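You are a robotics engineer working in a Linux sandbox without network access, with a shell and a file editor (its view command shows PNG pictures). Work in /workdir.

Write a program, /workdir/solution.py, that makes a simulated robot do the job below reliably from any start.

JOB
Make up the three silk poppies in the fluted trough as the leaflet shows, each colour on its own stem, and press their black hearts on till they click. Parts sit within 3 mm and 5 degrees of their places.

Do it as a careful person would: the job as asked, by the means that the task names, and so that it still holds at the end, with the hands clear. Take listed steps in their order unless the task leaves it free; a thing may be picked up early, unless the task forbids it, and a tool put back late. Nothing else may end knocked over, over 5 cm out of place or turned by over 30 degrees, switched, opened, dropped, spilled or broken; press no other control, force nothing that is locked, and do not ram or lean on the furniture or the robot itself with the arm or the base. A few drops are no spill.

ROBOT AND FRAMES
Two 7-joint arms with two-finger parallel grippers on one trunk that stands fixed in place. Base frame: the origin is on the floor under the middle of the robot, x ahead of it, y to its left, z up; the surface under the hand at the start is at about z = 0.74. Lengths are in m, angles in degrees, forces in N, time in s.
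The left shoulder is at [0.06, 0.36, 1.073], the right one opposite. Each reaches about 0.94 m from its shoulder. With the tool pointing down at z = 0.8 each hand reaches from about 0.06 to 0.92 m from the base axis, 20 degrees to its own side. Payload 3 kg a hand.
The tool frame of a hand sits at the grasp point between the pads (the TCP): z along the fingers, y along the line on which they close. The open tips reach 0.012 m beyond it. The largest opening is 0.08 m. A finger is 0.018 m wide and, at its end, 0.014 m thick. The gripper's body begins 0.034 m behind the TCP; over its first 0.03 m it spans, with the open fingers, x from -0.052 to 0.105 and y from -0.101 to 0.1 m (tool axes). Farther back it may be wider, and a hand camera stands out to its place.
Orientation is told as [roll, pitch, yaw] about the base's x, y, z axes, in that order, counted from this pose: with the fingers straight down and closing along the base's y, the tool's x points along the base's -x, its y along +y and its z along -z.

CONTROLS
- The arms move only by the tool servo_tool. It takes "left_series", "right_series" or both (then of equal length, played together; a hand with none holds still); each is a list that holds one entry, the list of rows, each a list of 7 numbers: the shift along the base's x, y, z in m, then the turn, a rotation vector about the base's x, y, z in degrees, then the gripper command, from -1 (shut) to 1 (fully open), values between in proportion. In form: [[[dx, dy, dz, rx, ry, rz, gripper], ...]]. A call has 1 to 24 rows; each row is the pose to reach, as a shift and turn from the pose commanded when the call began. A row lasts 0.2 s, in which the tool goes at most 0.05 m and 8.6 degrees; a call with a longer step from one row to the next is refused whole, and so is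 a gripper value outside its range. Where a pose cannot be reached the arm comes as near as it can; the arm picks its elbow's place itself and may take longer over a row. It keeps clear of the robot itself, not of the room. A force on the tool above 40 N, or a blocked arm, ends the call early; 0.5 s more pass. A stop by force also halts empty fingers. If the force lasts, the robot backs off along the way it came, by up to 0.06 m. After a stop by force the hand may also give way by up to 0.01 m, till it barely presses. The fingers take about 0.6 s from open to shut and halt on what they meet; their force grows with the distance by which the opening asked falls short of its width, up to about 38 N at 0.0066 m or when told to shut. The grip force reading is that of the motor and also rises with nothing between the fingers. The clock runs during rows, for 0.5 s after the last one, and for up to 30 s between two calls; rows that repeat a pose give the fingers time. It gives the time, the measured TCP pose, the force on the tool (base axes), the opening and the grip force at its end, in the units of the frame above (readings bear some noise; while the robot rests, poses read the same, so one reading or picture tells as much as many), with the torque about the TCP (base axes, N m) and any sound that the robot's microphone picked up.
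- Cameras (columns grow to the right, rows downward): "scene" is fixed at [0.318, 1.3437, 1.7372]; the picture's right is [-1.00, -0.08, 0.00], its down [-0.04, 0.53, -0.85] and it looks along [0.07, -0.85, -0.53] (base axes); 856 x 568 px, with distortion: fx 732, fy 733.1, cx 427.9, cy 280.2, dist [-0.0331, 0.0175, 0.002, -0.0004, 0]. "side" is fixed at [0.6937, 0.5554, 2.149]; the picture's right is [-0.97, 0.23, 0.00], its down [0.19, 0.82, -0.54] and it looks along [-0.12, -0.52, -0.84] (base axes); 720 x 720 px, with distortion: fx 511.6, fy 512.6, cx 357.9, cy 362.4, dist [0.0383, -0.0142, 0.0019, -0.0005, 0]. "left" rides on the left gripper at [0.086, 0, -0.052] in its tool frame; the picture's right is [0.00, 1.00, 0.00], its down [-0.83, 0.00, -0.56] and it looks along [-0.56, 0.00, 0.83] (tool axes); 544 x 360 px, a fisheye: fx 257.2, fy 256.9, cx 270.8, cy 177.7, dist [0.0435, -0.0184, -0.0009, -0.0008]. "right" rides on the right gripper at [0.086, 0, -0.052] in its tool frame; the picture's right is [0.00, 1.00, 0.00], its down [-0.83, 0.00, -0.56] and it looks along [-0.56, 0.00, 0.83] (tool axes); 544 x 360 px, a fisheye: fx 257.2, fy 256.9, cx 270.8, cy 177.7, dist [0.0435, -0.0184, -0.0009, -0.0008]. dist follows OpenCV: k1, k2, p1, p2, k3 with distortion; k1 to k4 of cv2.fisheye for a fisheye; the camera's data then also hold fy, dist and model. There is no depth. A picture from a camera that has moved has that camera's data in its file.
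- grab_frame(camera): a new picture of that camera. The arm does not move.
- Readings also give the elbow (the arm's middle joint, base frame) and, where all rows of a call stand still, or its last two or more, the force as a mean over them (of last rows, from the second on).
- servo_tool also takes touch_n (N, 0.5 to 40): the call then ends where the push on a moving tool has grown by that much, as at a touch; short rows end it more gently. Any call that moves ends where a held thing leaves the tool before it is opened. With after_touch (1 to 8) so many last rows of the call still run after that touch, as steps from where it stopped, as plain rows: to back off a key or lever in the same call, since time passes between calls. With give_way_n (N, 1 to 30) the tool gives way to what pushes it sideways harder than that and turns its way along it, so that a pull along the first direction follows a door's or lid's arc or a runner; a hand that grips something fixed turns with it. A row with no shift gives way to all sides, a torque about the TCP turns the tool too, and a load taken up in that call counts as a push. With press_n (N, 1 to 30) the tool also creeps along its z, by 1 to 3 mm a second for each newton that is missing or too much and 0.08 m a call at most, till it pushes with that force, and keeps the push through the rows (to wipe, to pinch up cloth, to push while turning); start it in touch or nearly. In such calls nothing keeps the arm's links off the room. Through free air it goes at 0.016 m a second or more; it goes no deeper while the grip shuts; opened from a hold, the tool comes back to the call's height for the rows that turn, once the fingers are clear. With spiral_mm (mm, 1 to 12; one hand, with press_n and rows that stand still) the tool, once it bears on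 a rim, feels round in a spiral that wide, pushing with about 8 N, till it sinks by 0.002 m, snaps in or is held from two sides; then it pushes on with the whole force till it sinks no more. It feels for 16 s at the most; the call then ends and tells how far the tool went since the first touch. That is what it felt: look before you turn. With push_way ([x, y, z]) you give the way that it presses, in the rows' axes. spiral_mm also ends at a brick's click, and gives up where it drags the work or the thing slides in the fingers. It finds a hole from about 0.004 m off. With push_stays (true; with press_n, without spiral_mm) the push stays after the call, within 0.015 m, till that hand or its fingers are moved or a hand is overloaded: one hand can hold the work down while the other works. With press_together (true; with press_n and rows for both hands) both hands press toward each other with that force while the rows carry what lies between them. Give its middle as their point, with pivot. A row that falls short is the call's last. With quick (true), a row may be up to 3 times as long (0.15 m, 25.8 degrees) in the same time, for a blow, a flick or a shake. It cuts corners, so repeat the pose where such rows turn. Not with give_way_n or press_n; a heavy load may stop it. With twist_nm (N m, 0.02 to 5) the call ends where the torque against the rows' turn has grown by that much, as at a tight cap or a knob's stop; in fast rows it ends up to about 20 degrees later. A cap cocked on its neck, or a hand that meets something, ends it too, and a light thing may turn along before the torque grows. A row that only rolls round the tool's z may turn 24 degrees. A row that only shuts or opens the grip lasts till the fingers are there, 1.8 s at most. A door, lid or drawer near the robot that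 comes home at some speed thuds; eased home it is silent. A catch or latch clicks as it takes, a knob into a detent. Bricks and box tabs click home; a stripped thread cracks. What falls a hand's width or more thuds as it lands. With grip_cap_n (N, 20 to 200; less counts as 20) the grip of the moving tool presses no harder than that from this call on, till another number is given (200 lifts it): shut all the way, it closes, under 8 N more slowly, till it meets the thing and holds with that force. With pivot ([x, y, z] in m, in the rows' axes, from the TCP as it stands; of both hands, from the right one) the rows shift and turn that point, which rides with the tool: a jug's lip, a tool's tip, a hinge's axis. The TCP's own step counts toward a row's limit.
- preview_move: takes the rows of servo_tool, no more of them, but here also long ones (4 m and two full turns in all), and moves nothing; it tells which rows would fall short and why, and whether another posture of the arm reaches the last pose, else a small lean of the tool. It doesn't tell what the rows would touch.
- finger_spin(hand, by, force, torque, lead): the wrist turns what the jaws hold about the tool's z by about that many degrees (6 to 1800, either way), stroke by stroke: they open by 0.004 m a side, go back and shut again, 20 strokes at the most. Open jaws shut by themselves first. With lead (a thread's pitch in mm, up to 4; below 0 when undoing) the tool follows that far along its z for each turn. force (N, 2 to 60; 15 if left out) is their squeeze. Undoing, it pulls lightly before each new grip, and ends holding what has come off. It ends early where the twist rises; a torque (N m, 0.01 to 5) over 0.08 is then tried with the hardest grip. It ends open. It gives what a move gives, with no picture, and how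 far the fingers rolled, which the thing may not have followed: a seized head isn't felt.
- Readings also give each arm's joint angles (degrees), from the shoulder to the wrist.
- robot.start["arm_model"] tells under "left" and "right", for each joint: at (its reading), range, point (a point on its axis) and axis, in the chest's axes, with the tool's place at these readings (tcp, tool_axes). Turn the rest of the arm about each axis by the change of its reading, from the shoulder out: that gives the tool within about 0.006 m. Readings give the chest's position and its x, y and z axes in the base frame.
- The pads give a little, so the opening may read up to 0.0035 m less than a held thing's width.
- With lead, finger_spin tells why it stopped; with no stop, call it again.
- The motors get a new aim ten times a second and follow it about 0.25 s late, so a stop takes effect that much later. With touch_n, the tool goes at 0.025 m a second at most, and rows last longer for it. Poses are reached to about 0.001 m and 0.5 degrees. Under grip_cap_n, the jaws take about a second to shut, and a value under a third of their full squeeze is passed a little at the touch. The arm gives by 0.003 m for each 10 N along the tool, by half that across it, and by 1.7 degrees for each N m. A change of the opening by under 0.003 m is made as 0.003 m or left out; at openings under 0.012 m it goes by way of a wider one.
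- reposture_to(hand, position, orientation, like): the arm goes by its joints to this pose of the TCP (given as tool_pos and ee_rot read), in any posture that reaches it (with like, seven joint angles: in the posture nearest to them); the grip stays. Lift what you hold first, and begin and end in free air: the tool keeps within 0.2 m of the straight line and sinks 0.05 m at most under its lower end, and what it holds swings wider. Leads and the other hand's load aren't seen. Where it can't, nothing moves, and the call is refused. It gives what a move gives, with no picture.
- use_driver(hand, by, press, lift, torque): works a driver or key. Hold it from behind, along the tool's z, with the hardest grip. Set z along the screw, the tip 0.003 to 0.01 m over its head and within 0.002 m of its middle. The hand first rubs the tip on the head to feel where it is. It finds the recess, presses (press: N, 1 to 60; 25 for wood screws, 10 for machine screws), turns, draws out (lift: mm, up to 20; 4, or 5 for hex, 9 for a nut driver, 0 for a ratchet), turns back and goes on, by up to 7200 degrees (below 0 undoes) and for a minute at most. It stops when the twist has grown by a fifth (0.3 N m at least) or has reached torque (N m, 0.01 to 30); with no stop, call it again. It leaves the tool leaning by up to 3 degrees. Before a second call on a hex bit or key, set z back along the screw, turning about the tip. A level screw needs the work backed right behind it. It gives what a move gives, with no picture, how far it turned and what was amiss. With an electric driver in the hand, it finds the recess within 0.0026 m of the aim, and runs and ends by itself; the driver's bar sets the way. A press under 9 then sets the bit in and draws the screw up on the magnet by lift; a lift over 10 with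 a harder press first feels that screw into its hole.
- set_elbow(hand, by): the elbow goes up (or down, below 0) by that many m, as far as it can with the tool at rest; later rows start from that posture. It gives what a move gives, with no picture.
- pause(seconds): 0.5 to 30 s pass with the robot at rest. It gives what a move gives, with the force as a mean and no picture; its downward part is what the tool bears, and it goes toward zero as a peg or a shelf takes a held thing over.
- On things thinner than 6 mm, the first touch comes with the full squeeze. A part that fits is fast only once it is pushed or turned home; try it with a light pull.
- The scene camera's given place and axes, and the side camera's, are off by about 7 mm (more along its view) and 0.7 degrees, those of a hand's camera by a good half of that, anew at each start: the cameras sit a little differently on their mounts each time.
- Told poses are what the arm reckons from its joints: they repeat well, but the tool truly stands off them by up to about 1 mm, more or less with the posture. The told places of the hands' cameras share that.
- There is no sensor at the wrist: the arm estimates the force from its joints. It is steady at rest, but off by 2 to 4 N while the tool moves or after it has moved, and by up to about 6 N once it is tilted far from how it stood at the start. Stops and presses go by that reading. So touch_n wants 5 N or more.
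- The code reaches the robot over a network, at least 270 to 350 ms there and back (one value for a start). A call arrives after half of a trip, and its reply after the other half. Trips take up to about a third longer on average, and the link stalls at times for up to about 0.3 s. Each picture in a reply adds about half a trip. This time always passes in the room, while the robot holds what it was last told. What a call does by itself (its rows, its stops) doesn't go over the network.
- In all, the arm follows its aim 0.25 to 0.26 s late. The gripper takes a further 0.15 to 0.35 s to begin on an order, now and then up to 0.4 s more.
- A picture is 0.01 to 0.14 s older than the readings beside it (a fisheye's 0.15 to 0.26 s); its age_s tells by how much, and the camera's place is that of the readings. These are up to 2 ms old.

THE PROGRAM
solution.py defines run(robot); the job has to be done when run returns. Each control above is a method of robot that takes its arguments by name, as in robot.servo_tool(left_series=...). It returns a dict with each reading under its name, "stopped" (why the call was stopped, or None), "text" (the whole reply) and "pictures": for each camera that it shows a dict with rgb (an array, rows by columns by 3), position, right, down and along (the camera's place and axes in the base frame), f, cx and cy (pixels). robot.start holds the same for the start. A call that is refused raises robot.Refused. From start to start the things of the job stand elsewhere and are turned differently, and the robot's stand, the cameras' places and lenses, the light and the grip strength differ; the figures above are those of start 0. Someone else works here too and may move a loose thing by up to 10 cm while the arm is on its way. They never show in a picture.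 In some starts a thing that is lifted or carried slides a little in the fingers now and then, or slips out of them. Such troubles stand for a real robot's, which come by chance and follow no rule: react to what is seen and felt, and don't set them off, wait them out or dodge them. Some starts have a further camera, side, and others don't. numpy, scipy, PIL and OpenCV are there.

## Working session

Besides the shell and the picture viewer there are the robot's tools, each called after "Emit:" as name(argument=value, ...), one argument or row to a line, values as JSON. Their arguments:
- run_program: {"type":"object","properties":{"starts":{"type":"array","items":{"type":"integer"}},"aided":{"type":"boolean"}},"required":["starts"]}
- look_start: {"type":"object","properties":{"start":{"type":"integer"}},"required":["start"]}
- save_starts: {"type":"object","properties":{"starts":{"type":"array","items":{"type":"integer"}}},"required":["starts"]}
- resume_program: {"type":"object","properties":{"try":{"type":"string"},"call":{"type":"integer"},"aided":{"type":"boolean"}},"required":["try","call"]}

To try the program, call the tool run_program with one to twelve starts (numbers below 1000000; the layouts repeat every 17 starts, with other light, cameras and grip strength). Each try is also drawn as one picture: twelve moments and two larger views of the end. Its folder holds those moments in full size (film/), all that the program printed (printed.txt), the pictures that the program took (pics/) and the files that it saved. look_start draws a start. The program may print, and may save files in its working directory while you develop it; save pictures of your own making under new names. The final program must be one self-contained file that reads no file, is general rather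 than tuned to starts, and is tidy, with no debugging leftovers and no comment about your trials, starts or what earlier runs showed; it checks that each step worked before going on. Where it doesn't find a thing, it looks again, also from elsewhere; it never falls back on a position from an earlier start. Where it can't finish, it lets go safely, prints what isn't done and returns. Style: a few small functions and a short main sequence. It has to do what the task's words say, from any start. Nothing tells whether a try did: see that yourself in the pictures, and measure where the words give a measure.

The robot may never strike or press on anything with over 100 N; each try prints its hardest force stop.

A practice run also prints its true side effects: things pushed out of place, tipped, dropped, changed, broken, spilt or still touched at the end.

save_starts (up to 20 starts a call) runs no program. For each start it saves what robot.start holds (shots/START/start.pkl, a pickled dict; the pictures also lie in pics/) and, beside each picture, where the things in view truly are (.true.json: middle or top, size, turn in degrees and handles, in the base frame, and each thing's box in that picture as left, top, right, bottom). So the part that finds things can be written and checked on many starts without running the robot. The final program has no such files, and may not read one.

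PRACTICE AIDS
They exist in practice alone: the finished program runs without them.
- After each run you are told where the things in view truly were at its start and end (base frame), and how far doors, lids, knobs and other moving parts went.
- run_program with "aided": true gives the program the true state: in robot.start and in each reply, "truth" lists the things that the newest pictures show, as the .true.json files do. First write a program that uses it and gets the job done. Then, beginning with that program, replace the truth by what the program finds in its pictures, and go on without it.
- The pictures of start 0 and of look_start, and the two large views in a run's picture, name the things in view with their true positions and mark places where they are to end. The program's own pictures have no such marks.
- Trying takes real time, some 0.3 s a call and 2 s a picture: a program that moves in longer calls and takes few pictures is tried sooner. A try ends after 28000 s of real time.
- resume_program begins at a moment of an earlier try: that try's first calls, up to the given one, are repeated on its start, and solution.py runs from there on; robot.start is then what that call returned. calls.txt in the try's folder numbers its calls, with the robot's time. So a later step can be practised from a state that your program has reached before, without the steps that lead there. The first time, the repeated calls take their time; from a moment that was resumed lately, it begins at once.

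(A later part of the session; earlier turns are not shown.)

```bash
cd /workdir && cat src/d_survey.py src/e_arm.py src/f_bench.py
```

```text
# ---------------------------------------------------------------- finding things

BENCH = np.stack(np.meshgrid(np.arange(0.54, 1.13, 0.002), np.arange(-0.56, 0.54, 0.002), [TABLE]), -1)[:, :, 0]
FINGER = np.array([[(-9, 0, -2), (9, 14, 12)], [(-10, 0, -12), (10, 17, 0)], [(-11, 0, -36), (11, 28, -12)]]) / 1000


def finger_boxes(gap):
    """Each finger's tip and root as (low, high) corners in the tool's frame."""
    finger = FINGER + (0, gap / 2, 0)
    return np.concatenate([finger, np.sort(finger * (1, -1, 1), 1)])


def corners(box):
    return np.array(list(itertools.product(*np.transpose(box))))


def without_hand(view):
    palm = [[[0, y, -0.05], [0.024, y + 0.02, -0.034]] for y in np.arange(-0.1, 0.09, 0.02)]
    return view.without(*(place(view.tool, corners(box)) for box in [*finger_boxes(view.gap), *palm]))


def table_colour(views):
    pixels = np.concatenate([view.sample(view.rgb, at)[view.sees(at) > 0] for view in views
                             for at in [view.project(BENCH[::4, ::4])]])
    return np.median(pixels[pixels.sum(1) > np.percentile(pixels.sum(1), 60)], 0)


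def camera_mount(views):
    """How the camera sits off its told place, from where the open finger pads show."""
    views, pads = [view.seen_from(view.tool) for view in views], Thing("pads", "dark")
    pose, _ = search(views[:1], pads, [np.eye(4)], grid(16, 2, 18))
    pose, _ = search(views, pads, [pose], grid(3, 0.75, 3))
    return np.linalg.inv(fit(views, pads, pose, (3, 3, 3, 0.3, 0.3, 0.3), (3, 2, 1.5))[0])


def spots(views, colour, heights, size, count):
    """The places on the bench over which, at these heights, the colour gathers in a patch of about this size."""
    total, seen = np.zeros((2, *BENCH.shape[:2]))
    for view, height in itertools.product(views, heights):
        pixels = view.project(BENCH + UP * height)
        total += view.sample(view.tint(colour), pixels) * view.sees(pixels)
        seen += view.sees(pixels)
    heat, blur = total / np.maximum(seen, len(heights)), size / 0.008
    heat = ndimage.gaussian_filter(heat, blur) - ndimage.gaussian_filter(heat, 3 * blur)
    peaks = (heat == ndimage.maximum_filter(heat, int(4 * blur) + 3)) & (heat > 0.06)
    return BENCH[peaks][np.argsort(-heat[peaks])[:count]]


def nearest_views(views, point, count=2):
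    """The views that show the point best."""
    def worth(view):
        around = view.project(point + grid(20, 10))
        return view.sees(around).mean() / np.linalg.norm(view.camera[:3, 3] - point)
    return sorted(views, key=worth, reverse=True)[:count]


def spins(pose, period, step):
    return [pose @ frame(yaw=yaw) for yaw in np.arange(0, period or 1, step)]


def ends_at_top(views, stem, pose):
    """How clearly the green ends where this stem's top would be (0 to 1)."""
    def green(low, high):
        pixels = [view.project(place(pose, np.linspace(low, high, 6)[:, None] * UP)) for view in views]
        return sum((view.sample(cv2.dilate(view.tint("green"), None), at) * view.sees(at)).sum()
                   for view, at in zip(views, pixels)) / max(sum(view.sees(at).sum() for view, at in zip(views, pixels)), 1)
    return green(stem.shape.height - 0.018, stem.shape.height - 0.006) - green(stem.shape.height + 0.008, stem.shape.height + 0.02)


def crowned(views, heart, pose):
    """How clearly the yellow top of this heart shows in the best of the views (0 to 1)."""
    crown = place(pose, heart.shape.grids[0][-3:].reshape(-1, 3) / 1000)
    return max(np.sort(view.sample(view.tint("gold"), view.project(crown)))[-25:].mean() for view in views)


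def seeds(views, thing):
    """The places at which a thing like this one may be."""
    shape = thing.shape
    if thing.kind == "foam":
        return spots(views, "green", [shape.height], 0.2, 2)
    if "stem" in thing.kind and not shape.turn:
        return spots(views, "green", np.arange(0.04, 0.135, 0.01), 0.006, 6) + UP * 0.004
    colours = ("gold", "black") if thing.kind == "heart" else (thing.colour,)
    return np.concatenate([spots(views, colour, [shape.middle[2]], min(SHAPES[thing.kind].width, shape.width), 14) for colour in colours])


def lay_over(views, thing, seed):
    """The pose in which the thing, standing or lying near the seed, best matches the views, and how well."""
    shape, is_stem = thing.shape, "stem" in thing.kind
    step, shifts = (3, grid(39, 3)) if thing.kind == "foam" else (3, grid(6, 1.5)) if is_stem else (12, grid(10, 2))
    pose, _ = search(views, thing, spins(frame(seed), shape.spin, step), shifts)
    for _ in range(2 if is_stem and shape.turn else 0):
        pose, _ = fit(views, thing, pose, (3, 3, 0, 0, 0, 3), (4, 2))
        pose, _ = search(views, thing, spins(pose, 360, 180), np.outer(np.arange(-0.11, 0.11, 0.002), pose[:3, 0]))
    pose, share = fit(views, thing, pose, (3, 3, 1, 2, 2, 0) if is_stem and not shape.turn else (3, 3, 1, 0, 0, 8), (3, 2, 1.5))
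    return pose, search(views, thing, [pose], grid(0, 1))[1], share


def sightings(views, thing):
    """Where things like this one are in the views, as (score, thing)."""
    for seed in seeds(views, thing):
        pose, score, _ = lay_over(nearest_views(views, seed + UP * thing.shape.hold), thing, seed)
        if thing.kind == "heart":
            score = 0.7 * score + 0.3 * crowned(views, thing, pose)
        elif "stem" in thing.kind and not thing.shape.turn:
            score = (score + ends_at_top(views, thing, pose)) / 2
        yield score, Thing(thing.kind, thing.colour, pose, thing.shape)


def attitudes(thing):
    """The thing in each of the ways in which it can come to rest."""
    return [Thing(thing.kind, thing.colour, thing.pose, shape) for shape in (SHAPES[thing.kind], *FALLEN[thing.kind])]


# ---------------------------------------------------------------- the arms

HAND = np.array([[(-0.024, -0.104, -0.05), (0.024, 0.104, -0.034)], [(-0.033, -0.104, -0.115), (0.033, 0.104, -0.05)],
                 [(-0.053, -0.017, -0.082), (-0.03, 0.017, -0.043)], [(0.03, -0.016, -0.096), (0.08, 0.016, -0.063)],
                 [(0.074, -0.016, -0.082), (0.096, 0.016, -0.047)], [(0.09, -0.016, -0.082), (0.112, 0.016, -0.058)],
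                 [(-0.05, -0.05, -0.29), (0.05, 0.05, -0.105)]])
HAND_CORNERS = np.concatenate([corners(box) for box in HAND])
FOREARM = np.array([(back, side * out, radius) for side in (1, -1) for back, out, radius in
                    ((0, 0, 0.06), (0, 0.08, 0.055), (0.08, 0.07, 0.045), (0.15, 0.04, 0.055), (0.22, 0, 0.06))])
OPEN = 0.08


class Arm:
    """`pose` is where the tool was last sent, `held` what it holds and `grip` that thing's pose in the tool's frame.
    `sag` is how much too high the camera sees the held thing, `doubt` is set when the grip has proved no good,
    and `snaps` counts the clicks heard."""

    def __init__(self, robot, side):
        self.robot, self.side, self.reply = robot, side, robot.start
        self.sign = 1 if side == "left" else -1
        self.shoulder = np.add(robot.start["chest position"], (0.06, 0.36 * self.sign, 0))
        self.pose, self.gap, self.held, self.grip = self.measured(), OPEN, None, None
        self.mount, self.white, self.sag, self.doubt, self.snaps = np.eye(4), None, 0, False, 0

    def read(self, name):
        return np.array(self.reply[f"{self.side}_{name}"])

    def measured(self):
        pose = frame(self.read("tool_pos"), pitch=180)
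        return turned(pose, Rotation.from_euler("xyz", self.read("ee_rot"), degrees=True).as_rotvec(degrees=True), pose[:3, 3])

    def heading(self, tool):
        """The hand's heading, counted the way round that this arm's last joint can turn."""
        return wrap(heading_of(tool) + 55 * self.sign) - 55 * self.sign

    def path(self, stops, step):
        """The poses on straight lines from here through these stops."""
        poses = []
        for start, end in zip((self.pose, *stops), stops):
            headings, shift = (self.heading(start), self.heading(end)), (end - start)[:3, 3]
            first, last = (frame(yaw=-heading) @ shifted(pose, -pose[:3, 3]) for heading, pose in zip(headings, (start, end)))
            turn = turn_between(first, last)
            count = int(max(np.linalg.norm(shift) / step, np.hypot(np.ptp(headings), np.linalg.norm(turn)) / 7)) + 1
            poses += [frame(start[:3, 3] + share * shift, np.interp(share, (0, 1), headings)) @ turned(first, turn * share, np.zeros(3))
                      for share in np.arange(1, count + 1) / count]
        return poses

    def go(self, *stops, gap=None, step=0.035, **options):
        """Goes through these poses in straight lines; with none, only works the fingers."""
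        self.gap = self.gap if gap is None else min(gap, OPEN)
        poses = self.path(stops, step) or [self.pose] * 2
        for first in range(0, len(poses), 22):
            rows = [[*(pose - self.pose)[:3, 3].tolist(), *turn_between(self.pose, pose).tolist(), float(2 * self.gap / OPEN - 1)]
                    for pose in poses[first:first + 22]]
            self.reply = self.robot.servo_tool(**{f"{self.side}_series": [rows]}, **options)
            self.pose, self.snaps = poses[first + len(rows) - 1], self.snaps + ("snap" in self.reply["text"])
            if self.reply["stopped"]:
                self.pose = self.measured()
                if "touch_n" not in options or "left the tool" in self.reply["stopped"]:
                    raise Trouble(f"the {self.side} arm stopped: {self.reply['stopped']}")
                return

    def arrive(self, *stops, **options):
        """Goes through free air, and checks that the hand got there with what it holds."""
        self.go(*stops, **options)
        if np.linalg.norm((self.measured() - self.pose)[:3, 3]) > 0.004:
            self.pose = self.measured()
            raise Trouble(f"the {self.side} arm fell short")
        if self.held and not self.grips(self.held):
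            raise Trouble(f"the {self.held} has left the fingers")

    def raise_elbow(self):
        """Left to itself the elbow sinks to one side, move by move."""
        sideways = unit(np.cross(UP, self.wrist(self.pose) - self.shoulder))
        if abs((self.read("elbow") - self.shoulder) @ sideways) > 0.06:
            self.reply = self.robot.set_elbow(hand=self.side, by=0.3)

    def squeeze(self, thing, force):
        self.go(gap=0, grip_cap_n=force)
        if abs(self.read("finger_gap") - thing.shape.width) > 0.005:
            raise Trouble(f"the fingers did not close on the {thing}")

    def grips(self, thing):
        return self.read("finger_gap") > max(0.0025, thing.shape.width / 3)

    def lag(self):
        """How far the tool stays above where it was sent."""
        return self.read("tool_pos")[2] - self.pose[2, 3]

    def look(self):
        picture = self.robot.grab_frame(camera=self.side)["pictures"][self.side]
        view = View(picture, self.read("finger_gap"), self.mount, self.white)
        self.pose = view.tool
        return without_hand(view)

    def calibrate(self, views):
        """Learns the camera's colours and true place from its first views, and returns them corrected."""
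        self.white = table_colour(views)
        self.mount = camera_mount([View(view.picture, OPEN, self.mount, self.white) for view in views])
        return [without_hand(View(view.picture, OPEN, self.mount, self.white)) for view in views]

    def wrist(self, tool):
        """The middle of the wrist joint, which stands off the tool's axis toward the shoulder."""
        on_axis = tool[:3, 3] - 0.207 * tool[:3, 2]
        inward = self.shoulder - on_axis
        return on_axis + 0.088 * unit(inward - (inward @ tool[:3, 2]) * tool[:3, 2])

    def twist(self, tool):
        """About where the last joint stands."""
        inward = self.shoulder - tool[:3, 3]
        level = self.heading(tool) - np.degrees(np.arctan2(-inward[1], -inward[0]))
        return self.sign * (level + wrap(np.degrees(np.arctan2(inward @ tool[:3, 1], inward @ tool[:3, 0])) - level))

    def slack(self, tool):
        """How much farther the arm could stretch at this pose; negative where it doesn't get there."""
        if not -200 < self.twist(tool) < 110 or self.sign * tool[1, 3] < -0.22:
            return -1.0
        return 0.716 - np.linalg.norm(self.wrist(tool) - self.shoulder)

    def within(self, tool):
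        """The pose, drawn in toward the shoulder as far as it takes to reach it."""
        inward = unit((self.shoulder - self.wrist(tool)) * [1, 1, 0])
        return shifted(tool, inward * np.clip(1.2 * (0.002 - self.slack(tool)), 0, 0.15))

    def clearance(self, tool, gap, points):
        """How far hand, camera and forearm keep from the table and from these points."""
        wrist = self.wrist(tool)
        back = unit(self.shoulder + 0.1 * UP - wrist)
        balls = wrist + FOREARM[:, :2] @ np.array([back, unit(np.cross(tool[:3, 2], back))])
        low, high = np.concatenate([HAND, finger_boxes(gap)]).transpose(1, 2, 0)[..., None]
        local = tool[:3, :3].T @ points.T - (tool[:3, 3] @ tool[:3, :3])[:, None]
        local = local[:, None, (np.abs(local[0] - 0.03) < 0.115) & (np.abs(local[1]) < 0.135) & (local[2] < 0.04)]
        from_hand = np.sqrt((np.maximum(np.maximum(low - local, local - high), 0) ** 2).sum(0).min(initial=1))
        from_forearm = (cdist(balls, points[points[:, 2] > wrist[2] - 0.1]).min(1, initial=1) - FOREARM[:, 2]).min()
        return min(from_hand, from_forearm, 2 * (place(tool, HAND_CORNERS)[:, 2].min() - TABLE))


# ---------------------------------------------------------------- what stands where

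HOLE_TOP, HOLE_DEPTH = 0.0525, 0.0345
STEM_FLOORS = [TABLE + 0.004, TABLE + HOLE_TOP - HOLE_DEPTH]  # in the rack and in the trough
FLOWERS = [("medium stem", "blue", 0.085), ("long stem", "cream", 0.0), ("short stem", "red", -0.085)]
STEPS = ["stem", "leaves", "calyx", "ring", "cup", "heart"]
TURN = {"leaves": 25, "ring": 0, "cup": 36}                                           # against the trough
CARRY = {"leaves": 0.02, "calyx": 0.024, "ring": 0.016, "cup": 0.011, "heart": 0.0045}  # down the tip, before letting go
SEAT = {"calyx": 0.027, "ring": 0.018, "cup": 0.013, "heart": 0.009}                    # under the stem's top
COLLAR = {"short stem": 0.0655, "medium stem": 0.0765, "long stem": 0.088}


class Flower:
    """`parts` are the things that are in place, the stem first; `along` is its hole's place in the trough."""

    def __init__(self, stem, colour, along):
        self.stem, self.colour, self.along, self.parts = stem, colour, along, []
        self.arm, self.askew, self.clicked = None, 0, False

    def __str__(self):
        return f"{self.colour} poppy"

    def needs(self, step):
        return self.stem if step == "stem" else step, self.colour if step in ("ring", "cup") else "black" if step == "heart" else "green"

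    def top(self):
        return np.append(self.parts[0].pose[:2, 3], self.seat("stem") + SHAPES[self.stem].height)

    def seat(self, kind):
        """The height at which a part's foot comes to rest."""
        on_stem = 0 if "stem" in kind else COLLAR[self.stem] if kind == "leaves" else SHAPES[self.stem].height - SEAT[kind]
        return TABLE + HOLE_TOP - HOLE_DEPTH + on_stem


class Bench:
    """`home` is the trough's own place while it is slid aside; `mirages` are places where a part only seemed to be."""

    def __init__(self, robot):
        self.robot, self.arms = robot, [Arm(robot, "left"), Arm(robot, "right")]
        self.flowers = [Flower(*flower) for flower in FLOWERS]
        self.trough, self.rack, self.leaflet = Thing("trough", "cream"), Thing("rack", "cream"), Thing("leaflet", "white")
        self.loose = [Thing(*flower.needs(step)) for step in STEPS for flower in self.flowers]
        self.home, self.mirages = None, []

    def hole(self, along):
        return place(self.trough.pose, (along, 0, HOLE_TOP))

    def leaflet_yaw(self, part):
        return yaw_of(self.trough.pose) + TURN.get(part.kind, 0)

    def in_sight(self, kind, colour):
        things = [thing for thing in self.loose if (thing.kind, thing.colour) == (kind, colour) and thing.pose is not None]
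        if not things:
            raise Trouble(f"the {colour} {kind} is not to be seen")
        return things

    def mounted(self):
        return [part for flower in self.flowers for part in flower.parts]

    def points(self, *skip):
        """Points on everything that could be in the way."""
        skip = [*skip, *(arm.held for arm in self.arms)]
        things = [self.trough, self.rack, self.leaflet, *self.loose, *self.mounted()]
        return np.concatenate([np.full((1, 3), 9.0)] + [thing.points() for thing in things if thing.pose is not None and thing not in skip])

    def holder(self):
        return next((arm for arm in self.arms if arm.held), None)

    def find_trough(self, tours):
        score, foam = max((sighting for views in tours for sighting in sightings(views, Thing("foam", "green"))),
                          key=lambda sighting: sighting[0], default=(0, None))
        if score < 0.35:
            raise Trouble("the trough is not to be seen")
        pose = frame((*foam.pose[:2, 3], TABLE), wrap(yaw_of(foam.pose) + 90, 180) - 90)
        if self.trough.pose is None or np.linalg.norm((pose - self.trough.pose)[:2, 3]) > 0.007:
            self.move_trough(pose)

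    def move_trough(self, pose):
        for part in self.mounted():
            part.pose = pose @ np.linalg.inv(self.trough.pose) @ part.pose
        self.trough.pose = pose

    def find_leaflet(self, views):
        """The leaflet is told by the red and the blue poppy that are printed side by side near its lower edge."""
        best = 0.8
        reds, blues = (list(sightings(views, Thing("disc", colour))) for colour in ("red", "blue"))
        for (red_score, red), (blue_score, blue) in itertools.product(reds, blues):
            across = (red.pose - blue.pose)[:2, 3]
            score = red_score + blue_score - 50 * abs(np.linalg.norm(across) - 0.127)
            if score > best and across[1] > 0.09:
                best, yaw = score, np.degrees(np.arctan2(-across[0], across[1]))
                self.leaflet.pose = frame((*red.pose[:2, 3], TABLE), yaw) @ frame((-0.024, 0.036, 0))
        if self.leaflet.pose is None:
            raise Trouble("the leaflet is not to be seen")

    def is_taken(self, thing):
        """Whether something that is known already stands where this thing seems to be."""
        middle = place(thing.pose, UP * min(thing.shape.hold, thing.shape.height / 2))
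        large = [self.leaflet] if middle[2] > TABLE + 0.05 else [self.leaflet, self.trough, self.rack]
        return (any(other.covers(middle, SHAPES[thing.kind].width / 3) for other in large if other.pose is not None)
                or np.linalg.norm(np.vstack([self.points(), *self.mirages]) - middle, axis=1).min() < 0.011)

    def find_loose(self, tours):
        """Gives each loose thing the best sighting of its kind that nothing else accounts for.
        Those that may have fallen over come last, and are looked for in every attitude."""
        tours = [[view.without(*(part.points() for part in self.mounted())) for view in views] for views in tours]
        upset = {str(thing) for thing in self.loose if thing.upset}
        for thing in self.loose:
            thing.pose, thing.upset = None, True
        for name, alike in itertools.groupby(sorted(self.loose, key=lambda thing: str(thing) in upset), str):
            alike = list(alike)
            models = attitudes(alike[0])[:None if name in upset else 1]
            found = [sighting for views in tours for model in models for sighting in sightings(views, model)]
            for score, seen in sorted(found, key=lambda sighting: -sighting[0]):
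                if alike and score > 0.45 and not self.is_taken(seen):
                    thing = alike.pop()
                    thing.pose, thing.shape, thing.upset = seen.pose, seen.shape, name in upset
            self.find_rack()

    def find_rack(self):
        """The rack is what the three stems first stand in."""
        feet = [thing.pose[:3, 3] for thing in self.loose if "stem" in thing.kind and thing.pose is not None]
        if self.rack.pose is None and len(feet) == 3:
            row = max((a - b for a, b in itertools.combinations(feet, 2)), key=np.linalg.norm)
            self.rack.pose = frame((*np.mean(feet, 0)[:2], TABLE), np.degrees(np.arctan2(row[1], row[0])))

    def free_spots(self, part):
        """Bare places at which a part can be set down: two that both hands reach, and one to either side."""
        places = BENCH[::5, ::5].reshape(-1, 3)
        free = np.minimum(cKDTree(self.points(part)[:, :2]).query(places[:, :2])[0], 0.085) - (places[:, 0] < 0.595)
        found = []
        for wish in ((0.64, 0.06), (0.64, -0.06), (0.7, 0.3), (0.7, -0.3)):
            best = np.argmax(free - 0.3 * np.linalg.norm(places[:, :2] - wish, axis=1))
            found += [places[best]] if free[best] > 0.04 else []
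            free -= np.linalg.norm(places - places[best], axis=1) < 0.05
        return found


def rest_pose(arm, y=0.4):
    return tool_frame((0.62 if arm.held else 0.57, arm.sign * y, 1.02), 0, 12)


def steer(bench, arm, end, gap=None):
    """Takes the hand to a pose by the lowest way that keeps clear of everything."""
    start, points = arm.pose, bench.points()
    tree, opening = cKDTree(points), max(gap or 0, arm.read("finger_gap"))

    def clear(pose):
        room = arm.clearance(pose, opening, points) if arm.slack(pose) > -0.004 else -1
        return min(room, tree.query(place(pose @ arm.grip, arm.held.shape.sparse))[0].min()) if arm.held else room

    def margin(route):
        return min(clear(pose) - min(0.025, *(room + 0.2 * np.linalg.norm((pose - near)[:3, 3]) for near, room in ends))
                   for pose in arm.path(route, 0.015))

    ends = [(pose, clear(pose) - 0.004) for pose in (start, end)]
    routes = [[end]] if np.linalg.norm((end - start)[:3, 3]) < 0.1 or min(start[2, 3], end[2, 3]) > 0.87 else []
    for back, height in itertools.product((0, 0.08, 0.16), np.arange(0.88, 1.17, 0.04)):
        over = [arm.within(shifted(pose, (-back * (pose[0, 3] > 0.64), 0, max(height - pose[2, 3], 0)))) for pose in (start, end)]
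        routes.append([*over, end])
    route = next((route for route in routes if margin(route) > 0), None) or max(routes, key=margin)
    if margin(route) < -0.015:
        raise Trouble(f"the {arm.side} hand has no clear way")
    arm.raise_elbow()
    arm.arrive(*route, gap=gap)


def travel(bench, arm, end, gap=None):
    """Takes the hand to a pose, once the other hand is out of the way."""
    for other in bench.arms:
        if other is not arm and np.linalg.norm((other.pose - rest_pose(other))[:3, 3]) > 0.02:
            steer(bench, other, rest_pose(other))
    steer(bench, arm, end, gap)


def without_held(view, arm):
    return view.without(place(view.tool @ arm.grip, arm.held.shape.sparse * [1.15, 1.15, 1])) if arm.held else view


def survey(bench, sideways=0.0):
    """Looks over the bench with the hands that are free: for the trough and, with both, for everything else."""
    tours = []
    for arm in [arm for arm in bench.arms if not arm.held]:
        views = []
        for y in (0.08, 0.24, 0.4):
            travel(bench, arm, rest_pose(arm, y + sideways), OPEN)
            views.append(arm.look())
        tours.append(arm.calibrate(views) if arm.white is None else views)
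    bench.find_trough(tours)
    if len(tours) == 2:
        bench.find_leaflet(tours[0] + tours[1])
        bench.find_loose(tours)
```

```bash
cd /workdir && cat src/g_plan.py src/j_job.py
```

```text
# ---------------------------------------------------------------- choosing a grip and a way

HOVER, ASIDE, ABOVE = 0.035, 0.035, 0.007
TILTS, NOTCH = np.array([-45, -40, -30, -20, -10, 0, 5, 10, 15, 20, 25, 30, 35]), 4
HEADINGS = wrap(np.arange(0, 360, NOTCH))
ENOUGH = 2


class Site:
    """A place at which a thing is gripped or let go, with the height over it from which the hand looks."""

    def __init__(self, bench, thing, pose, hover=None, skip=(), flower=None):
        self.thing, self.pose, self.flower = thing, pose, flower
        self.hover = hover or (0.055 if "stem" in thing.kind else HOVER)
        self.points = bench.points(thing, *skip)
        self.points = self.points[np.linalg.norm(self.points - pose[:3, 3], axis=1) < 0.45]

    def tool(self, heading, tilt):
        """The grip from just above; a part that has fallen is taken with the lowest corner of the fingertips."""
        shape = self.thing.shape
        tool = tool_frame(place(self.pose, UP * shape.hold) + UP * ABOVE, heading, tilt)
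        corner = place(tool, (0.009 * np.sign(tilt), 0, 0.012))
        if shape.turn:
            return shifted(tool, (*self.pose[:2, 3], TABLE + max(0.0003, shape.hold - 0.008)) - corner)
        return shifted(tool, UP * max(TABLE + 0.0015 - corner[2], 0))

    def opening(self, tool):
        """How wide the fingers have to be to get round the thing."""
        local = place(np.linalg.inv(tool) @ self.pose, self.thing.shape.sparse)
        return min(2 * np.abs(local[np.abs(local[:, 0]) < 0.014, 1]).max(initial=0) + 0.013, OPEN)

    def lookouts(self, arm, tool):
        over = shifted(tool, UP * self.hover)
        return [arm.within(over @ frame(offset)) for offset in ((-0.045, 0, -0.055), (0, ASIDE, 0), (0, -ASIDE, 0))]

    def room(self, arm, tool):
        """How well the hand can work here like this: about the mm that it has to spare."""
        slack = min(arm.slack(tool), arm.slack(shifted(tool, UP * self.hover)))
        if slack < 0 or (self.flower and tilt_of(tool) < -4):
            return -99
        opening = self.opening(tool)
        clear = arm.clearance(tool, opening, self.points)
        if clear > 0:
            clear = min(clear, *(arm.clearance(pose, opening, self.points) for pose in self.lookouts(arm, tool)[int(tilt_of(tool) > -4):]))
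        awkward = abs(tilt_of(tool) - 15) / 8 + abs(arm.twist(tool)) / 50
        return min(1000 * clear, 12 + 1000 * slack, 24) / (1 + awkward / 18)

    def rooms(self, arms):
        """The room for each arm, tilt and heading."""
        return np.array([[[self.room(arm, self.tool(heading, tilt)) for heading in HEADINGS] for tilt in TILTS] for arm in arms])

    def grips(self, arms):
        """The room for taking the thing from here, by arm, tilt and grip."""
        return grippable(self.thing, by_grip(self.rooms(arms), yaw_of(self.pose)))

    def handiest(self, arm, upright=0):
        scores = self.grips([arm])[0] - upright * TILTS[:, None]
        tilt, grip = np.unravel_index(scores.argmax(), scores.shape)
        return self.tool(HEADINGS[grip] + yaw_of(self.pose), TILTS[tilt])


def by_grip(rooms, yaw):
    """The rooms with the heading counted from a thing that is turned by `yaw`."""
    return np.roll(rooms, -int(round(yaw / NOTCH)), 2)


def grippable(thing, rooms):
    """The rooms, less for grips in which the pads would turn the thing: leaves are best taken between their blades,
    petals where they are narrowest."""
    if thing.shape.spin == 72:
        return rooms * (1 - np.abs(wrap(HEADINGS, 36)) / 50)
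    askew = np.abs(wrap(HEADINGS, 180)) * (thing.kind == "leaves")
    return np.where(askew > 60, -99, rooms * np.where(askew > 25, 0.5, 1 - askew / 250))


def goal_site(bench, flower, thing):
    if "stem" in thing.kind:
        return Site(bench, thing, frame(bench.hole(flower.along) - UP * HOLE_DEPTH), flower=flower)
    pose = frame(flower.top() - UP * CARRY[thing.kind], bench.leaflet_yaw(thing))
    return Site(bench, thing, pose, HOVER + CARRY[thing.kind], flower.parts, flower)


def ways_aside(bench, thing, stations=None, onward=24):
    """Ways to leave the thing at these sites, or on the bare table; `onward` is the room, by grip, for the leg after."""
    found, onward = [], grippable(thing, onward)
    for station in [Site(bench, thing, frame(spot)) for spot in bench.free_spots(thing)] if stations is None else stations:
        rooms = station.rooms(bench.arms)
        found += [(station, yaw, by_grip(rooms, yaw), 0.45 * np.minimum(by_grip(rooms, yaw), onward).max()) for yaw in HEADINGS]
    return found


def ways(bench, flower, thing):
    """Each place and turn at which the thing may be let go, as (site, yaw, rooms by grip, how good the way on is).
    To be gripped anew, a stem can be left in an empty hole, and any other part on the table."""
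    goal, spin = goal_site(bench, flower, thing), thing.shape.spin or NOTCH
    rooms, holes = goal.rooms(bench.arms), None
    found = [(goal, yaw, by_grip(rooms, yaw), 99) for yaw in yaw_of(goal.pose) + np.arange(0, 360, spin)]
    if "stem" in thing.kind:
        holes = [goal_site(bench, other, thing) for other in bench.flowers if other is not flower and not other.parts]
    return goal, found + ways_aside(bench, thing, holes, np.max([way[2] for way in found], 0))


def choose_grip(bench, things, found):
    """Of these things, the one that is best taken, as (score, site, arm, tool)."""
    onward = np.max([np.minimum(rooms, worth) + 0.1 * rooms for _, _, rooms, worth in found], 0)
    choices = []
    for thing in things:
        site = Site(bench, thing, thing.pose)
        here = site.grips(bench.arms)
        scores = np.minimum(here, onward) + 0.05 * (here + onward)
        arm, tilt, grip = np.unravel_index(scores.argmax(), scores.shape)
        choices.append((scores.max(), site, bench.arms[arm], site.tool(HEADINGS[grip] + yaw_of(thing.pose), TILTS[tilt])))
    return best_of(choices)


def righted_grip(thing, tool):
    """How a fallen part will sit in this tool, counted in the frame that it has once it is turned up."""
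    lying = frame(place(thing.pose, UP * thing.shape.hold), heading_of(tool) + 180 * (tilt_of(tool) > 0), thing.shape.turn)
    return np.linalg.inv(tool) @ lying @ frame(-UP * thing.shape.righted.hold)


def choose_righting(bench, thing, stations):
    """The best grip on a fallen part, as (score, site, arm, tool): the hand leans one way to take it,
    and the other way to put it down at one of these sites."""
    site, choices = Site(bench, thing, thing.pose), []
    sides = range(0, 360, {360: 360, 72: 36, 0: 12}[thing.shape.spin])
    for arm, tilt in itertools.product(bench.arms, [*range(-58, -8, 3), *range(10, 38, 3)]):
        tools = [site.tool(yaw_of(thing.pose) + side + 180 * (tilt > 0), tilt) for side in sides]
        here, tool = best_of((site.room(arm, tool), tool) for tool in tools)
        upright = np.linalg.inv(righted_grip(thing, tool))
        onward = max(station.room(arm, frame(station.pose[:3, 3], yaw) @ upright) for station in stations for yaw in HEADINGS[::2])
        choices.append((min(here, onward) + 0.05 * (here + onward), site, arm, tool))
    return best_of(choices)


def choose_drop(arm, found):
    """The best place for what the arm holds, and the thing's pose there."""
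    def score(way):
        room = way[0].room(arm, frame(way[0].pose[:3, 3], way[1]) @ np.linalg.inv(arm.grip))
        return min(room, way[3]) + 0.1 * room
    site, yaw, _, _ = best = max(found, key=score)
    if score(best) < ENOUGH:
        raise Trouble(f"there is no room to put the {arm.held} anywhere")
    return site, frame(site.pose[:3, 3], yaw)


def choose_trough_grip(bench, shift):
    """The best grip for sliding the trough by this much, as (room, arm, tool): across its middle, or across an end."""
    trough, others = bench.trough, bench.points(bench.trough, *bench.mounted())
    passing = np.concatenate([others - share * shift for share in np.linspace(0.1, 1, 10)])
    if trough.covers(passing, 0.004) or (trough.points() + shift)[:, 0].min() < 0.575:
        return -99, None, None
    points, choices = np.concatenate([bench.points(), passing]), []
    for arm, along, side, tilt in itertools.product(bench.arms, (0, -0.116, 0.116), (0, 180), (10, 30, 44, 48)):
        tool = tool_frame(place(trough.pose, (along, 0, 0.051)), yaw_of(trough.pose) + side, tilt)
        room = min(arm.clearance(tool, OPEN, points), arm.slack(tool), arm.slack(shifted(tool, shift)))
        choices.append((min(1000 * room, 5) - abs(arm.twist(tool)) / 500 - tilt / 200, arm, tool))
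    return best_of(choices)


# ---------------------------------------------------------------- the job

LEAN, ASKEW = 0.003, {"leaves": 2, "ring": 3.2, "cup": 3.2}  # what is let pass


def lift_clear(bench):
    """Frees the hands after a mishap and lifts them a little."""
    for arm in bench.arms:
        if arm.held and not arm.grips(arm.held):
            arm.held.upset, arm.held = True, None
        if not arm.held and arm.gap == 0:
            arm.go(gap=arm.read("finger_gap") + 0.014)
        if arm.pose[2, 3] < 1:
            away = UP if abs(tilt_of(arm.pose)) < 42 or arm.held else -arm.pose[:3, 2]
            arm.go(arm.within(shifted(arm.pose, away * 0.05)), step=0.015)


def persist(bench, name, action, *arguments):
    """Tries an action till it works, looking the bench over again after each mishap."""
    for attempt in range(9):
        try:
            if attempt:
                lift_clear(bench)
                survey(bench, 0.04 * (attempt % 3 - 1))
            return action(bench, *arguments)
        except (Trouble, bench.robot.Refused) as trouble:
            print(f"{name}: {trouble}")
    raise Trouble(name)


def carry(bench, flower, step):
    """Takes the flower's next part one leg of its way: to its place, or to where it can be gripped better."""
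    for thing in [] if bench.holder() else bench.in_sight(*flower.needs(step)):
        if thing.upset and not bench.holder():
            examine(bench, thing)
            if thing.upset:
                pick_fallen(bench, flower, thing)
    things = [bench.holder().held] if bench.holder() else bench.in_sight(*flower.needs(step))
    goal, found = ways(bench, flower, things[0])
    if not bench.holder():
        pick(bench, things, found)
    arm = bench.holder()
    part = arm.held
    if put(bench, arm, [way for way in found if not (arm.doubt and way[0] is goal)] or found) is goal:
        part.shape, part.upset = SHAPES[part.kind], True
        flower.arm, flower.askew = arm, check_seat(bench, arm, flower, part)
        part.upset = False
        bench.loose.remove(part)
        flower.parts.append(part)


def mount(bench, flower, step):
    """Brings a part to its place and sets it the way that the leaflet shows."""
    for _ in range(7):
        if len(flower.parts) <= STEPS.index(step):
            carry(bench, flower, step)
    if len(flower.parts) <= STEPS.index(step):
        raise Trouble("no grip will do")
    handle = flower.parts[0 if step == "leaves" else -1]  # leaves lie too low for the hand, but turn with the stem
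    for _ in range(4):
        if abs(flower.askew) > ASKEW.get(step, 1):
            turn_part(bench, flower.arm, site_on(bench, flower, handle), -flower.askew)
            flower.askew = check_seat(bench, flower.arm, flower, flower.parts[-1])


def finish(bench, flower):
    """Presses the heart on. The stem has play in its hole and the leaves on the stem, so after that the poppy
    may have to be drawn upright, and its leaves pushed back round; where a push falls short, the next goes farther."""
    arm, turn = flower.arm, 0
    for _ in range(12):
        lean = find_lean(bench, arm, flower)
        upright = np.linalg.norm(lean) < LEAN
        if not (flower.clicked and upright):
            press_heart(bench, arm, flower, lean * (not upright))
        elif abs(wanted := -check_seat(bench, arm, flower, flower.parts[1])) > ASKEW["leaves"] + 1:
            turn = wanted * (1.8 if wanted * turn > 0 and abs(wanted) < 10 else 1)
            push_leaves(bench, flower, turn)
        else:
            return
    print(f"Not done: the {flower} is not quite straight." if flower.clicked else f"Not done: the {flower}'s heart has not clicked.")


def slide_home(bench):
    if bench.home is not None:
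        slide(bench, (bench.home - bench.trough.pose)[:3, 3])
        bench.home = None


def withdraw(bench):
    """Leaves nothing in the hands and takes them clear."""
    if arm := bench.holder():
        put(bench, arm, ways_aside(bench, arm.held))
    for arm in bench.arms:
        travel(bench, arm, rest_pose(arm))


def run(robot):
    bench = Bench(robot)
    try:
        persist(bench, "looking over the bench", survey)
        for step, flower in itertools.product(STEPS, bench.flowers):
            persist(bench, f"the {step} of the {flower}", mount, flower, step)
            if step == "heart":
                persist(bench, f"pressing the heart of the {flower}", finish, flower)
        persist(bench, "sliding the trough back", slide_home)
        for flower in bench.flowers:
            persist(bench, f"checking the {flower}", finish, flower)
    except Trouble as trouble:
        print(f"Not done: {trouble}, and what comes after it.")
    with contextlib.suppress(Trouble):
        persist(bench, "taking the hands clear", withdraw)
```

```bash
cd /workdir && cat src/h_work.py
```

```text
# ---------------------------------------------------------------- taking and placing

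PECKS = [(0, 0), (1.2, 0), (-1.2, 0), (0.6, 1), (-0.6, -1), (-0.6, 1), (0.6, -1), (2.4, 0), (-2.4, 0),
         (1.8, 1), (-1.8, 1), (-1.8, -1), (1.8, -1), (3.6, 0), (-3.6, 0)]  # ahead and across, in mm
SLIDES = sorted((np.array([x, y, 0]) / 100 for x in range(-12, 5, 4) for y in range(-16, 17, 4) if x or y), key=np.linalg.norm)


def look_at(bench, arm, site, tool):
    """Three views of a site: from high above, and from either side of the way down to it."""
    views = []
    for lookout in site.lookouts(arm, tool):
        travel(bench, arm, lookout, None if arm.held else site.opening(tool))
        views.append(arm.look())
    return views


def best_fit(views, thing, pose, spread):
    """Petals are nearly alike, so each of the five is tried in front."""
    turns = spins(pose, 360, 72) if thing.shape.spin == 72 else [pose]
    return max((fit(views, thing, turn, spread) for turn in turns), key=lambda result: result[1])


def locate(views, thing, height=3, least=0.4):
    """Finds a thing again near where it was, in close views, to a fraction of a mm."""
    lean = 2 if "stem" in thing.kind else 0
    turns = [thing.pose @ frame(yaw=yaw) for yaw in ((-10, 0, 10) if thing.shape.spin else (0,))]
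    pose, _ = search(views, thing, turns, grid(13, 1.3))
    pose, _ = search(views, thing, [pose], grid(4, 1, height))
    pose, share = best_fit(views, thing, pose, (3, 3, height, lean, lean, 6 * bool(thing.shape.spin)))
    if share < least:
        raise Trouble(f"the {thing} is not where it was")
    return pose


def best_turn(views, thing, pose, shifts):
    """The pads may turn a thing by up to half the way from one firm grip to the next."""
    return search(views, thing, [pose @ frame(yaw=yaw) for yaw in np.linspace(-0.25, 0.25, 19) * thing.shape.spin], shifts)[0]


def after_slide(views, thing, pose, spread):
    """The best fit if the thing has slid down, swung or turned between the pads."""
    middle = place(pose, UP * thing.shape.hold)
    swings = np.linspace(-1, 1, 21) * (5 if "stem" in thing.kind else 30)
    drops = np.outer(np.arange(-0.016, 0.0021, 0.001), UP)
    pose, _ = search(views, thing, [turned(pose, (0, swing, 0), middle) for swing in swings], drops)
    pose = best_turn(views, thing, pose, drops / 5) if thing.shape.spin else pose
    return fit(views, thing, fit(views, thing, pose, spread)[0], spread)


def feel_grip(arm, views, just_gripped=False):
    """Measures how the held thing sits in the fingers. Spreads count from the hand: ahead, across and up."""
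    thing, level = arm.held, tool_frame((0, 0, 0), 0, tilt_of(views[-1].tool))
    views = [view.seen_from(view.tool @ np.linalg.inv(level)) for view in views if abs(view.gap - views[-1].gap) < 0.0004]
    before, is_stem, spin = level @ arm.grip, "stem" in thing.kind, bool(thing.shape.spin)
    if just_gripped:
        spread = (0.3, 1, 0.3, 2, 1, 0) if is_stem else (0.15, 1, 0.7, 0.3, 0.3, 8 * spin)
        pose, share = fit(views, thing, before, spread)
        other, better = fit(views, thing, best_turn(views, thing, before, grid(0, 1)), spread) if spin else (pose, share)
    else:
        pose, share = fit(views, thing, before, (0.3, 0.3, 0.3, 1, 3, 0) if is_stem else (0.03, 0.3, 0.7, 0.3, 0.2, 2 * spin))
        other, better = after_slide(views, thing, before, (1, 0.3, 2, 1, 6, 0) if is_stem else (0.6, 0.3, 3, 0.5, 4, 4 * spin))
    if 1 - better < 0.75 * (1 - share):
        pose, share = other, better
    if is_stem and not just_gripped:
        foot = Thing("foot", "green")
        pose, _ = search(views[:1], foot, [pose], np.outer(np.arange(-0.012, 0.012, 0.0005), (1, 0, 0)))
        pose, _ = fit(views[:1], foot, pose, (2, 0.3, 0, 0, 0, 0), (3, 2, 1.5))
    arm.grip = np.linalg.inv(level) @ pose
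    return share


def close_on(arm, site, tool, force):
    """Goes down to a thing from over it and grips it."""
    arm.arrive(shifted(tool, UP * site.hover), gap=site.opening(tool))
    arm.arrive(shifted(tool, UP * 0.006), tool, step=0.012)
    arm.squeeze(site.thing, force)


def open_and_rise(arm, rise, by=0.014):
    arm.go(gap=arm.read("finger_gap") + by)
    arm.arrive(shifted(arm.pose, UP * rise), step=0.015)


def slide(bench, shift):
    """Slides the trough over the table."""
    room, arm, tool = choose_trough_grip(bench, shift)
    if room < ENOUGH:
        raise Trouble("there is no room to slide the trough")
    travel(bench, arm, shifted(tool @ frame((0, 0, -0.06)), UP * 0.07), OPEN)
    seen = locate([arm.look()], Thing("foam", "green", bench.trough.pose), 0.3, 0.25)
    tool = shifted(tool, bench.trough.pose[:3, 1] * (bench.trough.pose[:3, 1] @ (seen - bench.trough.pose)[:3, 3]))
    arm.arrive(tool @ frame((0, 0, -0.06)), tool, step=0.012)
    arm.squeeze(bench.trough, 20)
    arm.arrive(shifted(tool, shift), step=0.005)
    bench.move_trough(shifted(bench.trough.pose, shift))
    arm.go(gap=OPEN)
    arm.arrive(arm.pose @ frame((0, 0, -0.06)), step=0.012)


def make_room(bench, choose, least):
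    """Slides the trough aside if that makes for a better grip, and no farther than it takes."""
    here, best = bench.trough.pose, (least, None)
    for shift in SLIDES:
        if best[0] < 10 and choose_trough_grip(bench, shift)[0] > ENOUGH:
            bench.move_trough(shifted(here, shift))
            best = best_of([best, (choose()[0], shift)])
            bench.move_trough(here)
    if best[1] is not None:
        bench.home = here if bench.home is None else bench.home
        slide(bench, best[1])
        raise Trouble("the trough was in the way and has been slid aside")


def grasp(bench, choose):
    """Looks closely at the thing that `choose` picks out and grips it; returns the arm, the site and the pose seen."""
    for _ in range(3):
        score, site, arm, tool = choose()
        if score < 5:
            make_room(bench, choose, max(score + 2, ENOUGH))
        thing = site.thing
        if score < ENOUGH:
            raise Trouble(f"there is no room to take the {thing} to its place")
        seen = locate(look_at(bench, arm, site, tool), thing, least=0.25 if thing.upset else 0.4)
        floors = STEM_FLOORS if "stem" in thing.kind and not thing.upset else [TABLE]
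        thing.pose = shifted(seen, UP * min(np.subtract(floors, seen[2, 3]), key=abs))
        heading = heading_of(tool) + wrap(yaw_of(seen) - yaw_of(site.pose), 36) * (thing.shape.spin == 360)
        site = Site(bench, thing, thing.pose)
        tool = site.tool(heading, tilt_of(tool))
        if site.room(arm, tool) > 1:
            close_on(arm, site, tool, 20 if SHAPES[thing.kind].spin else 200)
            arm.held, arm.doubt = thing, False
            return arm, site, seen
    raise Trouble(f"the {thing} lies closer to something than it seemed")


def pick(bench, things, found):
    """Takes up the handiest of these things."""
    arm, site, seen = grasp(bench, lambda: choose_grip(bench, things, found))
    view = arm.look()
    arm.grip = np.linalg.inv(view.tool) @ seen
    arm.grip[1, 3] -= place(arm.grip, UP * arm.held.shape.hold)[1]
    feel_grip(arm, [view], just_gripped=True)
    arm.sag = (view.tool @ arm.grip - site.pose)[2, 3]
    arm.arrive(shifted(arm.pose, UP * site.hover), step=0.015)


def examine(bench, thing):
    """Looks from close by how a part lies that may have fallen over."""
    site = Site(bench, thing, thing.pose, hover=0.05)
    arm = max(bench.arms, key=lambda arm: site.rooms([arm]).max())
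    views = look_at(bench, arm, site, site.handiest(arm))
    score, pose, shape = best_of((score + share, pose, model.shape) for model in attitudes(thing)
                                 for pose, score, share in [lay_over(views, model, thing.pose[:3, 3])])
    if score < 0.8:
        bench.mirages.append(place(thing.pose, UP * thing.shape.hold))
        raise Trouble(f"the {thing} is not where it seemed to be")
    thing.pose, thing.shape, thing.upset = pose, shape, bool(shape.turn)


def pick_fallen(bench, flower, thing):
    """Takes up a part that has fallen over. A stem can go straight to its hole; the others are first stood on the table."""
    righted, is_stem = Thing(thing.kind, thing.colour, shape=thing.shape.righted), "stem" in thing.kind
    arm, site, _ = grasp(bench, lambda: choose_righting(bench, thing, [goal_site(bench, flower, righted)] if is_stem else
                                                        [Site(bench, righted, frame(spot)) for spot in bench.free_spots(thing)]))
    arm.grip, arm.sag, arm.doubt = righted_grip(thing, arm.pose), 0, not is_stem
    thing.shape = righted.shape
    arm.arrive(shifted(arm.pose, UP * site.hover), step=0.01)


def mouth(bench, site, views):
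    """The point at which the held thing's foot has to enter: a hole's middle, or the top of a stem."""
    kind, flower = site.thing.kind, site.flower
    if "stem" in kind:
        target = Thing("eyelet", "white", frame(bench.hole(flower.along)))
    else:
        in_red = flower.colour == "red" and kind in ("cup", "heart")
        target = Thing(f"tip for {kind}", "yellow" if in_red else "deep green", frame(flower.top()))
    return np.append(locate(views, target, 0.3 if "stem" in kind else 3, 0.25)[:2, 3], target.pose[2, 3])


def aim(bench, arm, site, pose, depth):
    """Brings the held thing just over its place; returns the tool's pose at which it is about to enter."""
    tool, foot_views = pose @ np.linalg.inv(arm.grip), []
    if "stem" in arm.held.kind:  # its foot shows only against the table, not against the foam
        travel(bench, arm, arm.within(shifted(tool, bench.trough.pose[:3, :3] @ (0, -0.085, site.hover))))
        foot_views.append(arm.look())
    views = look_at(bench, arm, site, tool)
    for closer in (True, False):
        share = feel_grip(arm, foot_views + views)
        entry = mouth(bench, site, [without_held(view, arm) for view in views]) + UP * arm.sag
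        tool = frame(entry, yaw_of(pose)) @ np.linalg.inv(arm.grip)
        if share < 0.2 or site.room(arm, shifted(tool, -UP * depth)) < 1:
            arm.doubt = True
            raise Trouble(f"the {arm.held} sits too badly in the fingers")
        if closer:
            arm.arrive(shifted(tool, UP * (site.hover - depth)), shifted(tool, UP * 0.008), step=0.02)
            views.append(arm.look())
    return tool


def peck(arm, tool, depth, offsets):
    """Dips the held thing into its place, trying round about where it meets a rim; tells whether it went in."""
    for ahead, across in offsets:
        start = shifted(tool, frame(yaw=heading_of(tool))[:3, :3] @ (ahead, across, 0) / 1000)
        arm.arrive(shifted(start, UP * 0.004))
        arm.go(shifted(start, -UP * 0.0045), step=0.004)
        lag = arm.lag()
        if lag < 0.0022 and depth > 0.005:
            arm.go(shifted(start, -UP * depth), step=0.005, touch_n=9)
        if lag < 0.0022 and start[2, 3] - arm.pose[2, 3] > depth / 2:
            return True
        arm.go(shifted(start, UP * (0.004 if lag < 0.007 else 0.016)))
        if lag > 0.007:
            break
    return False


def thread(bench, arm, site, pose):
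    """Puts the held part on its stem, or the held stem in its hole. A stem swings in the fingers when it meets
    a rim, so it is measured anew after each dip."""
    is_stem = "stem" in arm.held.kind
    depth = HOLE_DEPTH - 0.001 if is_stem else CARRY[arm.held.kind]
    for offsets in [[offset] for offset in PECKS[:9]] if is_stem else [PECKS[:3], PECKS[:9], PECKS]:
        if peck(arm, aim(bench, arm, site, pose, depth), depth, offsets):
            return
    arm.doubt = True
    raise Trouble(f"the {arm.held} does not go in")


def set_down(bench, arm, site, pose):
    """Stands the held part on the table."""
    travel(bench, arm, shifted(pose @ np.linalg.inv(arm.grip), UP * site.hover))
    if not arm.held.upset:
        feel_grip(arm, [arm.look()])
    tool = shifted(pose @ np.linalg.inv(arm.grip), UP * (arm.sag + 0.0005))
    arm.go(shifted(tool, UP * 0.015), tool, step=0.005, touch_n=9)


def put(bench, arm, found):
    """Leaves what the arm holds at the best of these places; returns that site.
    A part that slips out right over its place may well have landed there."""
    thing, (site, pose) = arm.held, choose_drop(arm, found)
    try:
        (thread if site.flower else set_down)(bench, arm, site, pose)
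    except Trouble:
        if arm.grips(thing) or np.linalg.norm((arm.pose @ arm.grip - pose)[:2, 3]) > 0.01:
            raise
        thing.upset = True
    thing.pose, arm.held = shifted(arm.pose @ arm.grip, -UP * arm.sag), None
    open_and_rise(arm, site.hover, 0.007 if thing.kind == "heart" else 0.014)
    return site


# ---------------------------------------------------------------- checking and finishing

LAID_LOW = -80  # the tilt at which the fingers reach in under the petals


def check_seat(bench, arm, flower, part):
    """Looks whether the part sits where it belongs; returns by how much it is turned from the leaflet's way."""
    seat = frame((*part.pose[:2, 3], flower.seat(part.kind)), yaw_of(part.pose))
    model, proud = (Thing("crown", "yellow"), 0.003) if part.kind == "heart" else (part, 0)
    for side, height in ((0, 0.055), (25, 0.09), (-25, 0.03)):
        heading = yaw_of(bench.trough.pose) + 90 + side * arm.sign
        front = place(seat, UP * part.shape.hold) + frame(yaw=heading)[:3, :3] @ (-0.1, 0, height)
        travel(bench, arm, arm.within(tool_frame(front, heading, 15)), OPEN)
        views = [arm.look()]
        pose, _ = search(views, model, spins(shifted(seat, UP * proud), model.shape.spin, 6), grid(2, 1, 8))
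        pose, share = best_fit(views, model, pose, (0.7, 0.7, 3, 1, 1, 5 * bool(model.shape.spin)))
        if share > 0.3 and abs(pose[2, 3] - seat[2, 3] - proud) < 0.005 + proud:
            part.pose = frame(seat[:3, 3], yaw_of(pose))
            return wrap(yaw_of(pose) - bench.leaflet_yaw(part), part.shape.spin) if part.shape.spin else 0
    raise Trouble(f"the {part} has not stayed in its place")


def site_on(bench, flower, part):
    return Site(bench, part, part.pose, skip=flower.parts, flower=flower)


def turn_part(bench, arm, site, angle):
    """Grips a part of a poppy and turns it a little."""
    tool = site.handiest(arm, upright=0.2)
    travel(bench, arm, shifted(tool, UP * site.hover), site.opening(tool))
    close_on(arm, site, tool, 20)
    arm.go(turned(tool, UP * angle, site.pose[:3, 3]))
    open_and_rise(arm, site.hover)


def press_heart(bench, arm, flower, lean):
    """Bears on the heart with the edge of the shut fingertips, draws the poppy back by its lean, and presses on,
    a few newtons at a time, till the heart clicks."""
    heart = flower.parts[-1]
    tool = site_on(bench, flower, heart).handiest(arm, upright=0.5)
    tool[:3, 3] = place(heart.pose, UP * heart.shape.height) - tool[:3, :3] @ (np.interp(tilt_of(tool), (0, 10), (0, 0.007)), 0, 0.012)
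    travel(bench, arm, shifted(tool, UP * 0.04))
    arm.arrive(shifted(tool, UP * 0.035), gap=0, grip_cap_n=200)
    arm.arrive(shifted(tool, UP * 0.012), step=0.01)
    rest, snaps = arm.read("ft_force")[2], arm.snaps
    for depth in np.arange(-0.003, 0.025, 0.002):
        arm.go(shifted(tool, -UP * depth), step=0.004)
        bears = arm.lag() > 0.0015
        if bears and lean.any():
            tool, lean = shifted(tool, -lean), 0 * lean
            arm.go(shifted(tool, -UP * depth), step=0.002)
        flower.clicked |= arm.snaps > snaps
        if (flower.clicked and not lean.any()) or arm.read("ft_force")[2] - rest > 30:
            break
    arm.go(shifted(tool, UP * 0.006), step=0.003)
    arm.go(shifted(tool, UP * 0.04), step=0.01)
    flower.clicked |= arm.snaps > snaps


def find_lean(bench, arm, flower):
    """Finds the heart again, and the poppy's head with it; returns how far it stands from over the stem's foot."""
    heart = flower.parts[-1]
    site = site_on(bench, flower, heart)
    seen = locate(look_at(bench, arm, site, site.handiest(arm)), Thing("crown", "yellow", heart.pose), least=0.25)
    for part in flower.parts[2:]:
        part.pose[:2, 3] = seen[:2, 3]
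    return (seen - flower.parts[0].pose)[:3, 3] * [1, 1, 0]


def blade_sweep(leaves, turn, ahead):
    """The poses in which a corner of the shut fingertips, pointing `ahead`, pushes a blade round by this angle."""
    last, way, poses = ahead + wrap(yaw_of(leaves.pose) + turn + 90 - ahead, 180), np.sign(turn), []
    for push in last - np.linspace(turn + 15 * way, 0, 3 + int(abs(turn)) // 10):
        tool = tool_frame(place(frame(leaves.pose[:3, 3], push), (-0.0064, -0.019 * way, 0.012)), ahead + 180, LAID_LOW)
        poses.append(tool @ frame((0, 0.014 * np.clip((push - ahead) / 5, -1, 1), -0.012)))
    back = frame(yaw=ahead)[:3, :3] @ (-0.05, 0, 0)
    return [shifted(poses[0], back), *poses, shifted(poses[-1], back)]


def push_leaves(bench, flower, turn):
    """Under the petals there is no room to grip the leaves, so they are turned from the front, with the hand laid low.
    The wrist bends that way only if the fingers point to the arm's own side."""
    leaves, ahead = flower.parts[1], yaw_of(bench.trough.pose) + 90
    points = bench.points(leaves)

    def room(arm, heading):
        reaching = np.degrees(np.arctan2(*(leaves.pose[:3, 3] - arm.shoulder)[1::-1]))
        return min((arm.sign * (heading - reaching) - 10) / 2000,
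                   *(min(arm.clearance(pose, 0, points), arm.slack(pose) / 2) for pose in blade_sweep(leaves, turn, heading)))

    arm, heading = max(itertools.product(bench.arms, ahead + np.arange(-30, 31, 5)), key=lambda choice: room(*choice))
    if room(arm, heading) < 0.001:
        raise Trouble("there is no room to turn the leaves")
    sweep = blade_sweep(leaves, turn, heading)
    front = tool_frame(place(frame(leaves.pose[:3, 3], heading), (-0.15, 0, 0.08)), heading + 180, -20)
    travel(bench, arm, front, 0)
    arm.arrive(sweep[0], sweep[1], step=0.012)
    arm.arrive(*sweep[2:-1], step=0.002)
    arm.arrive(sweep[-1], front, step=0.012)
```

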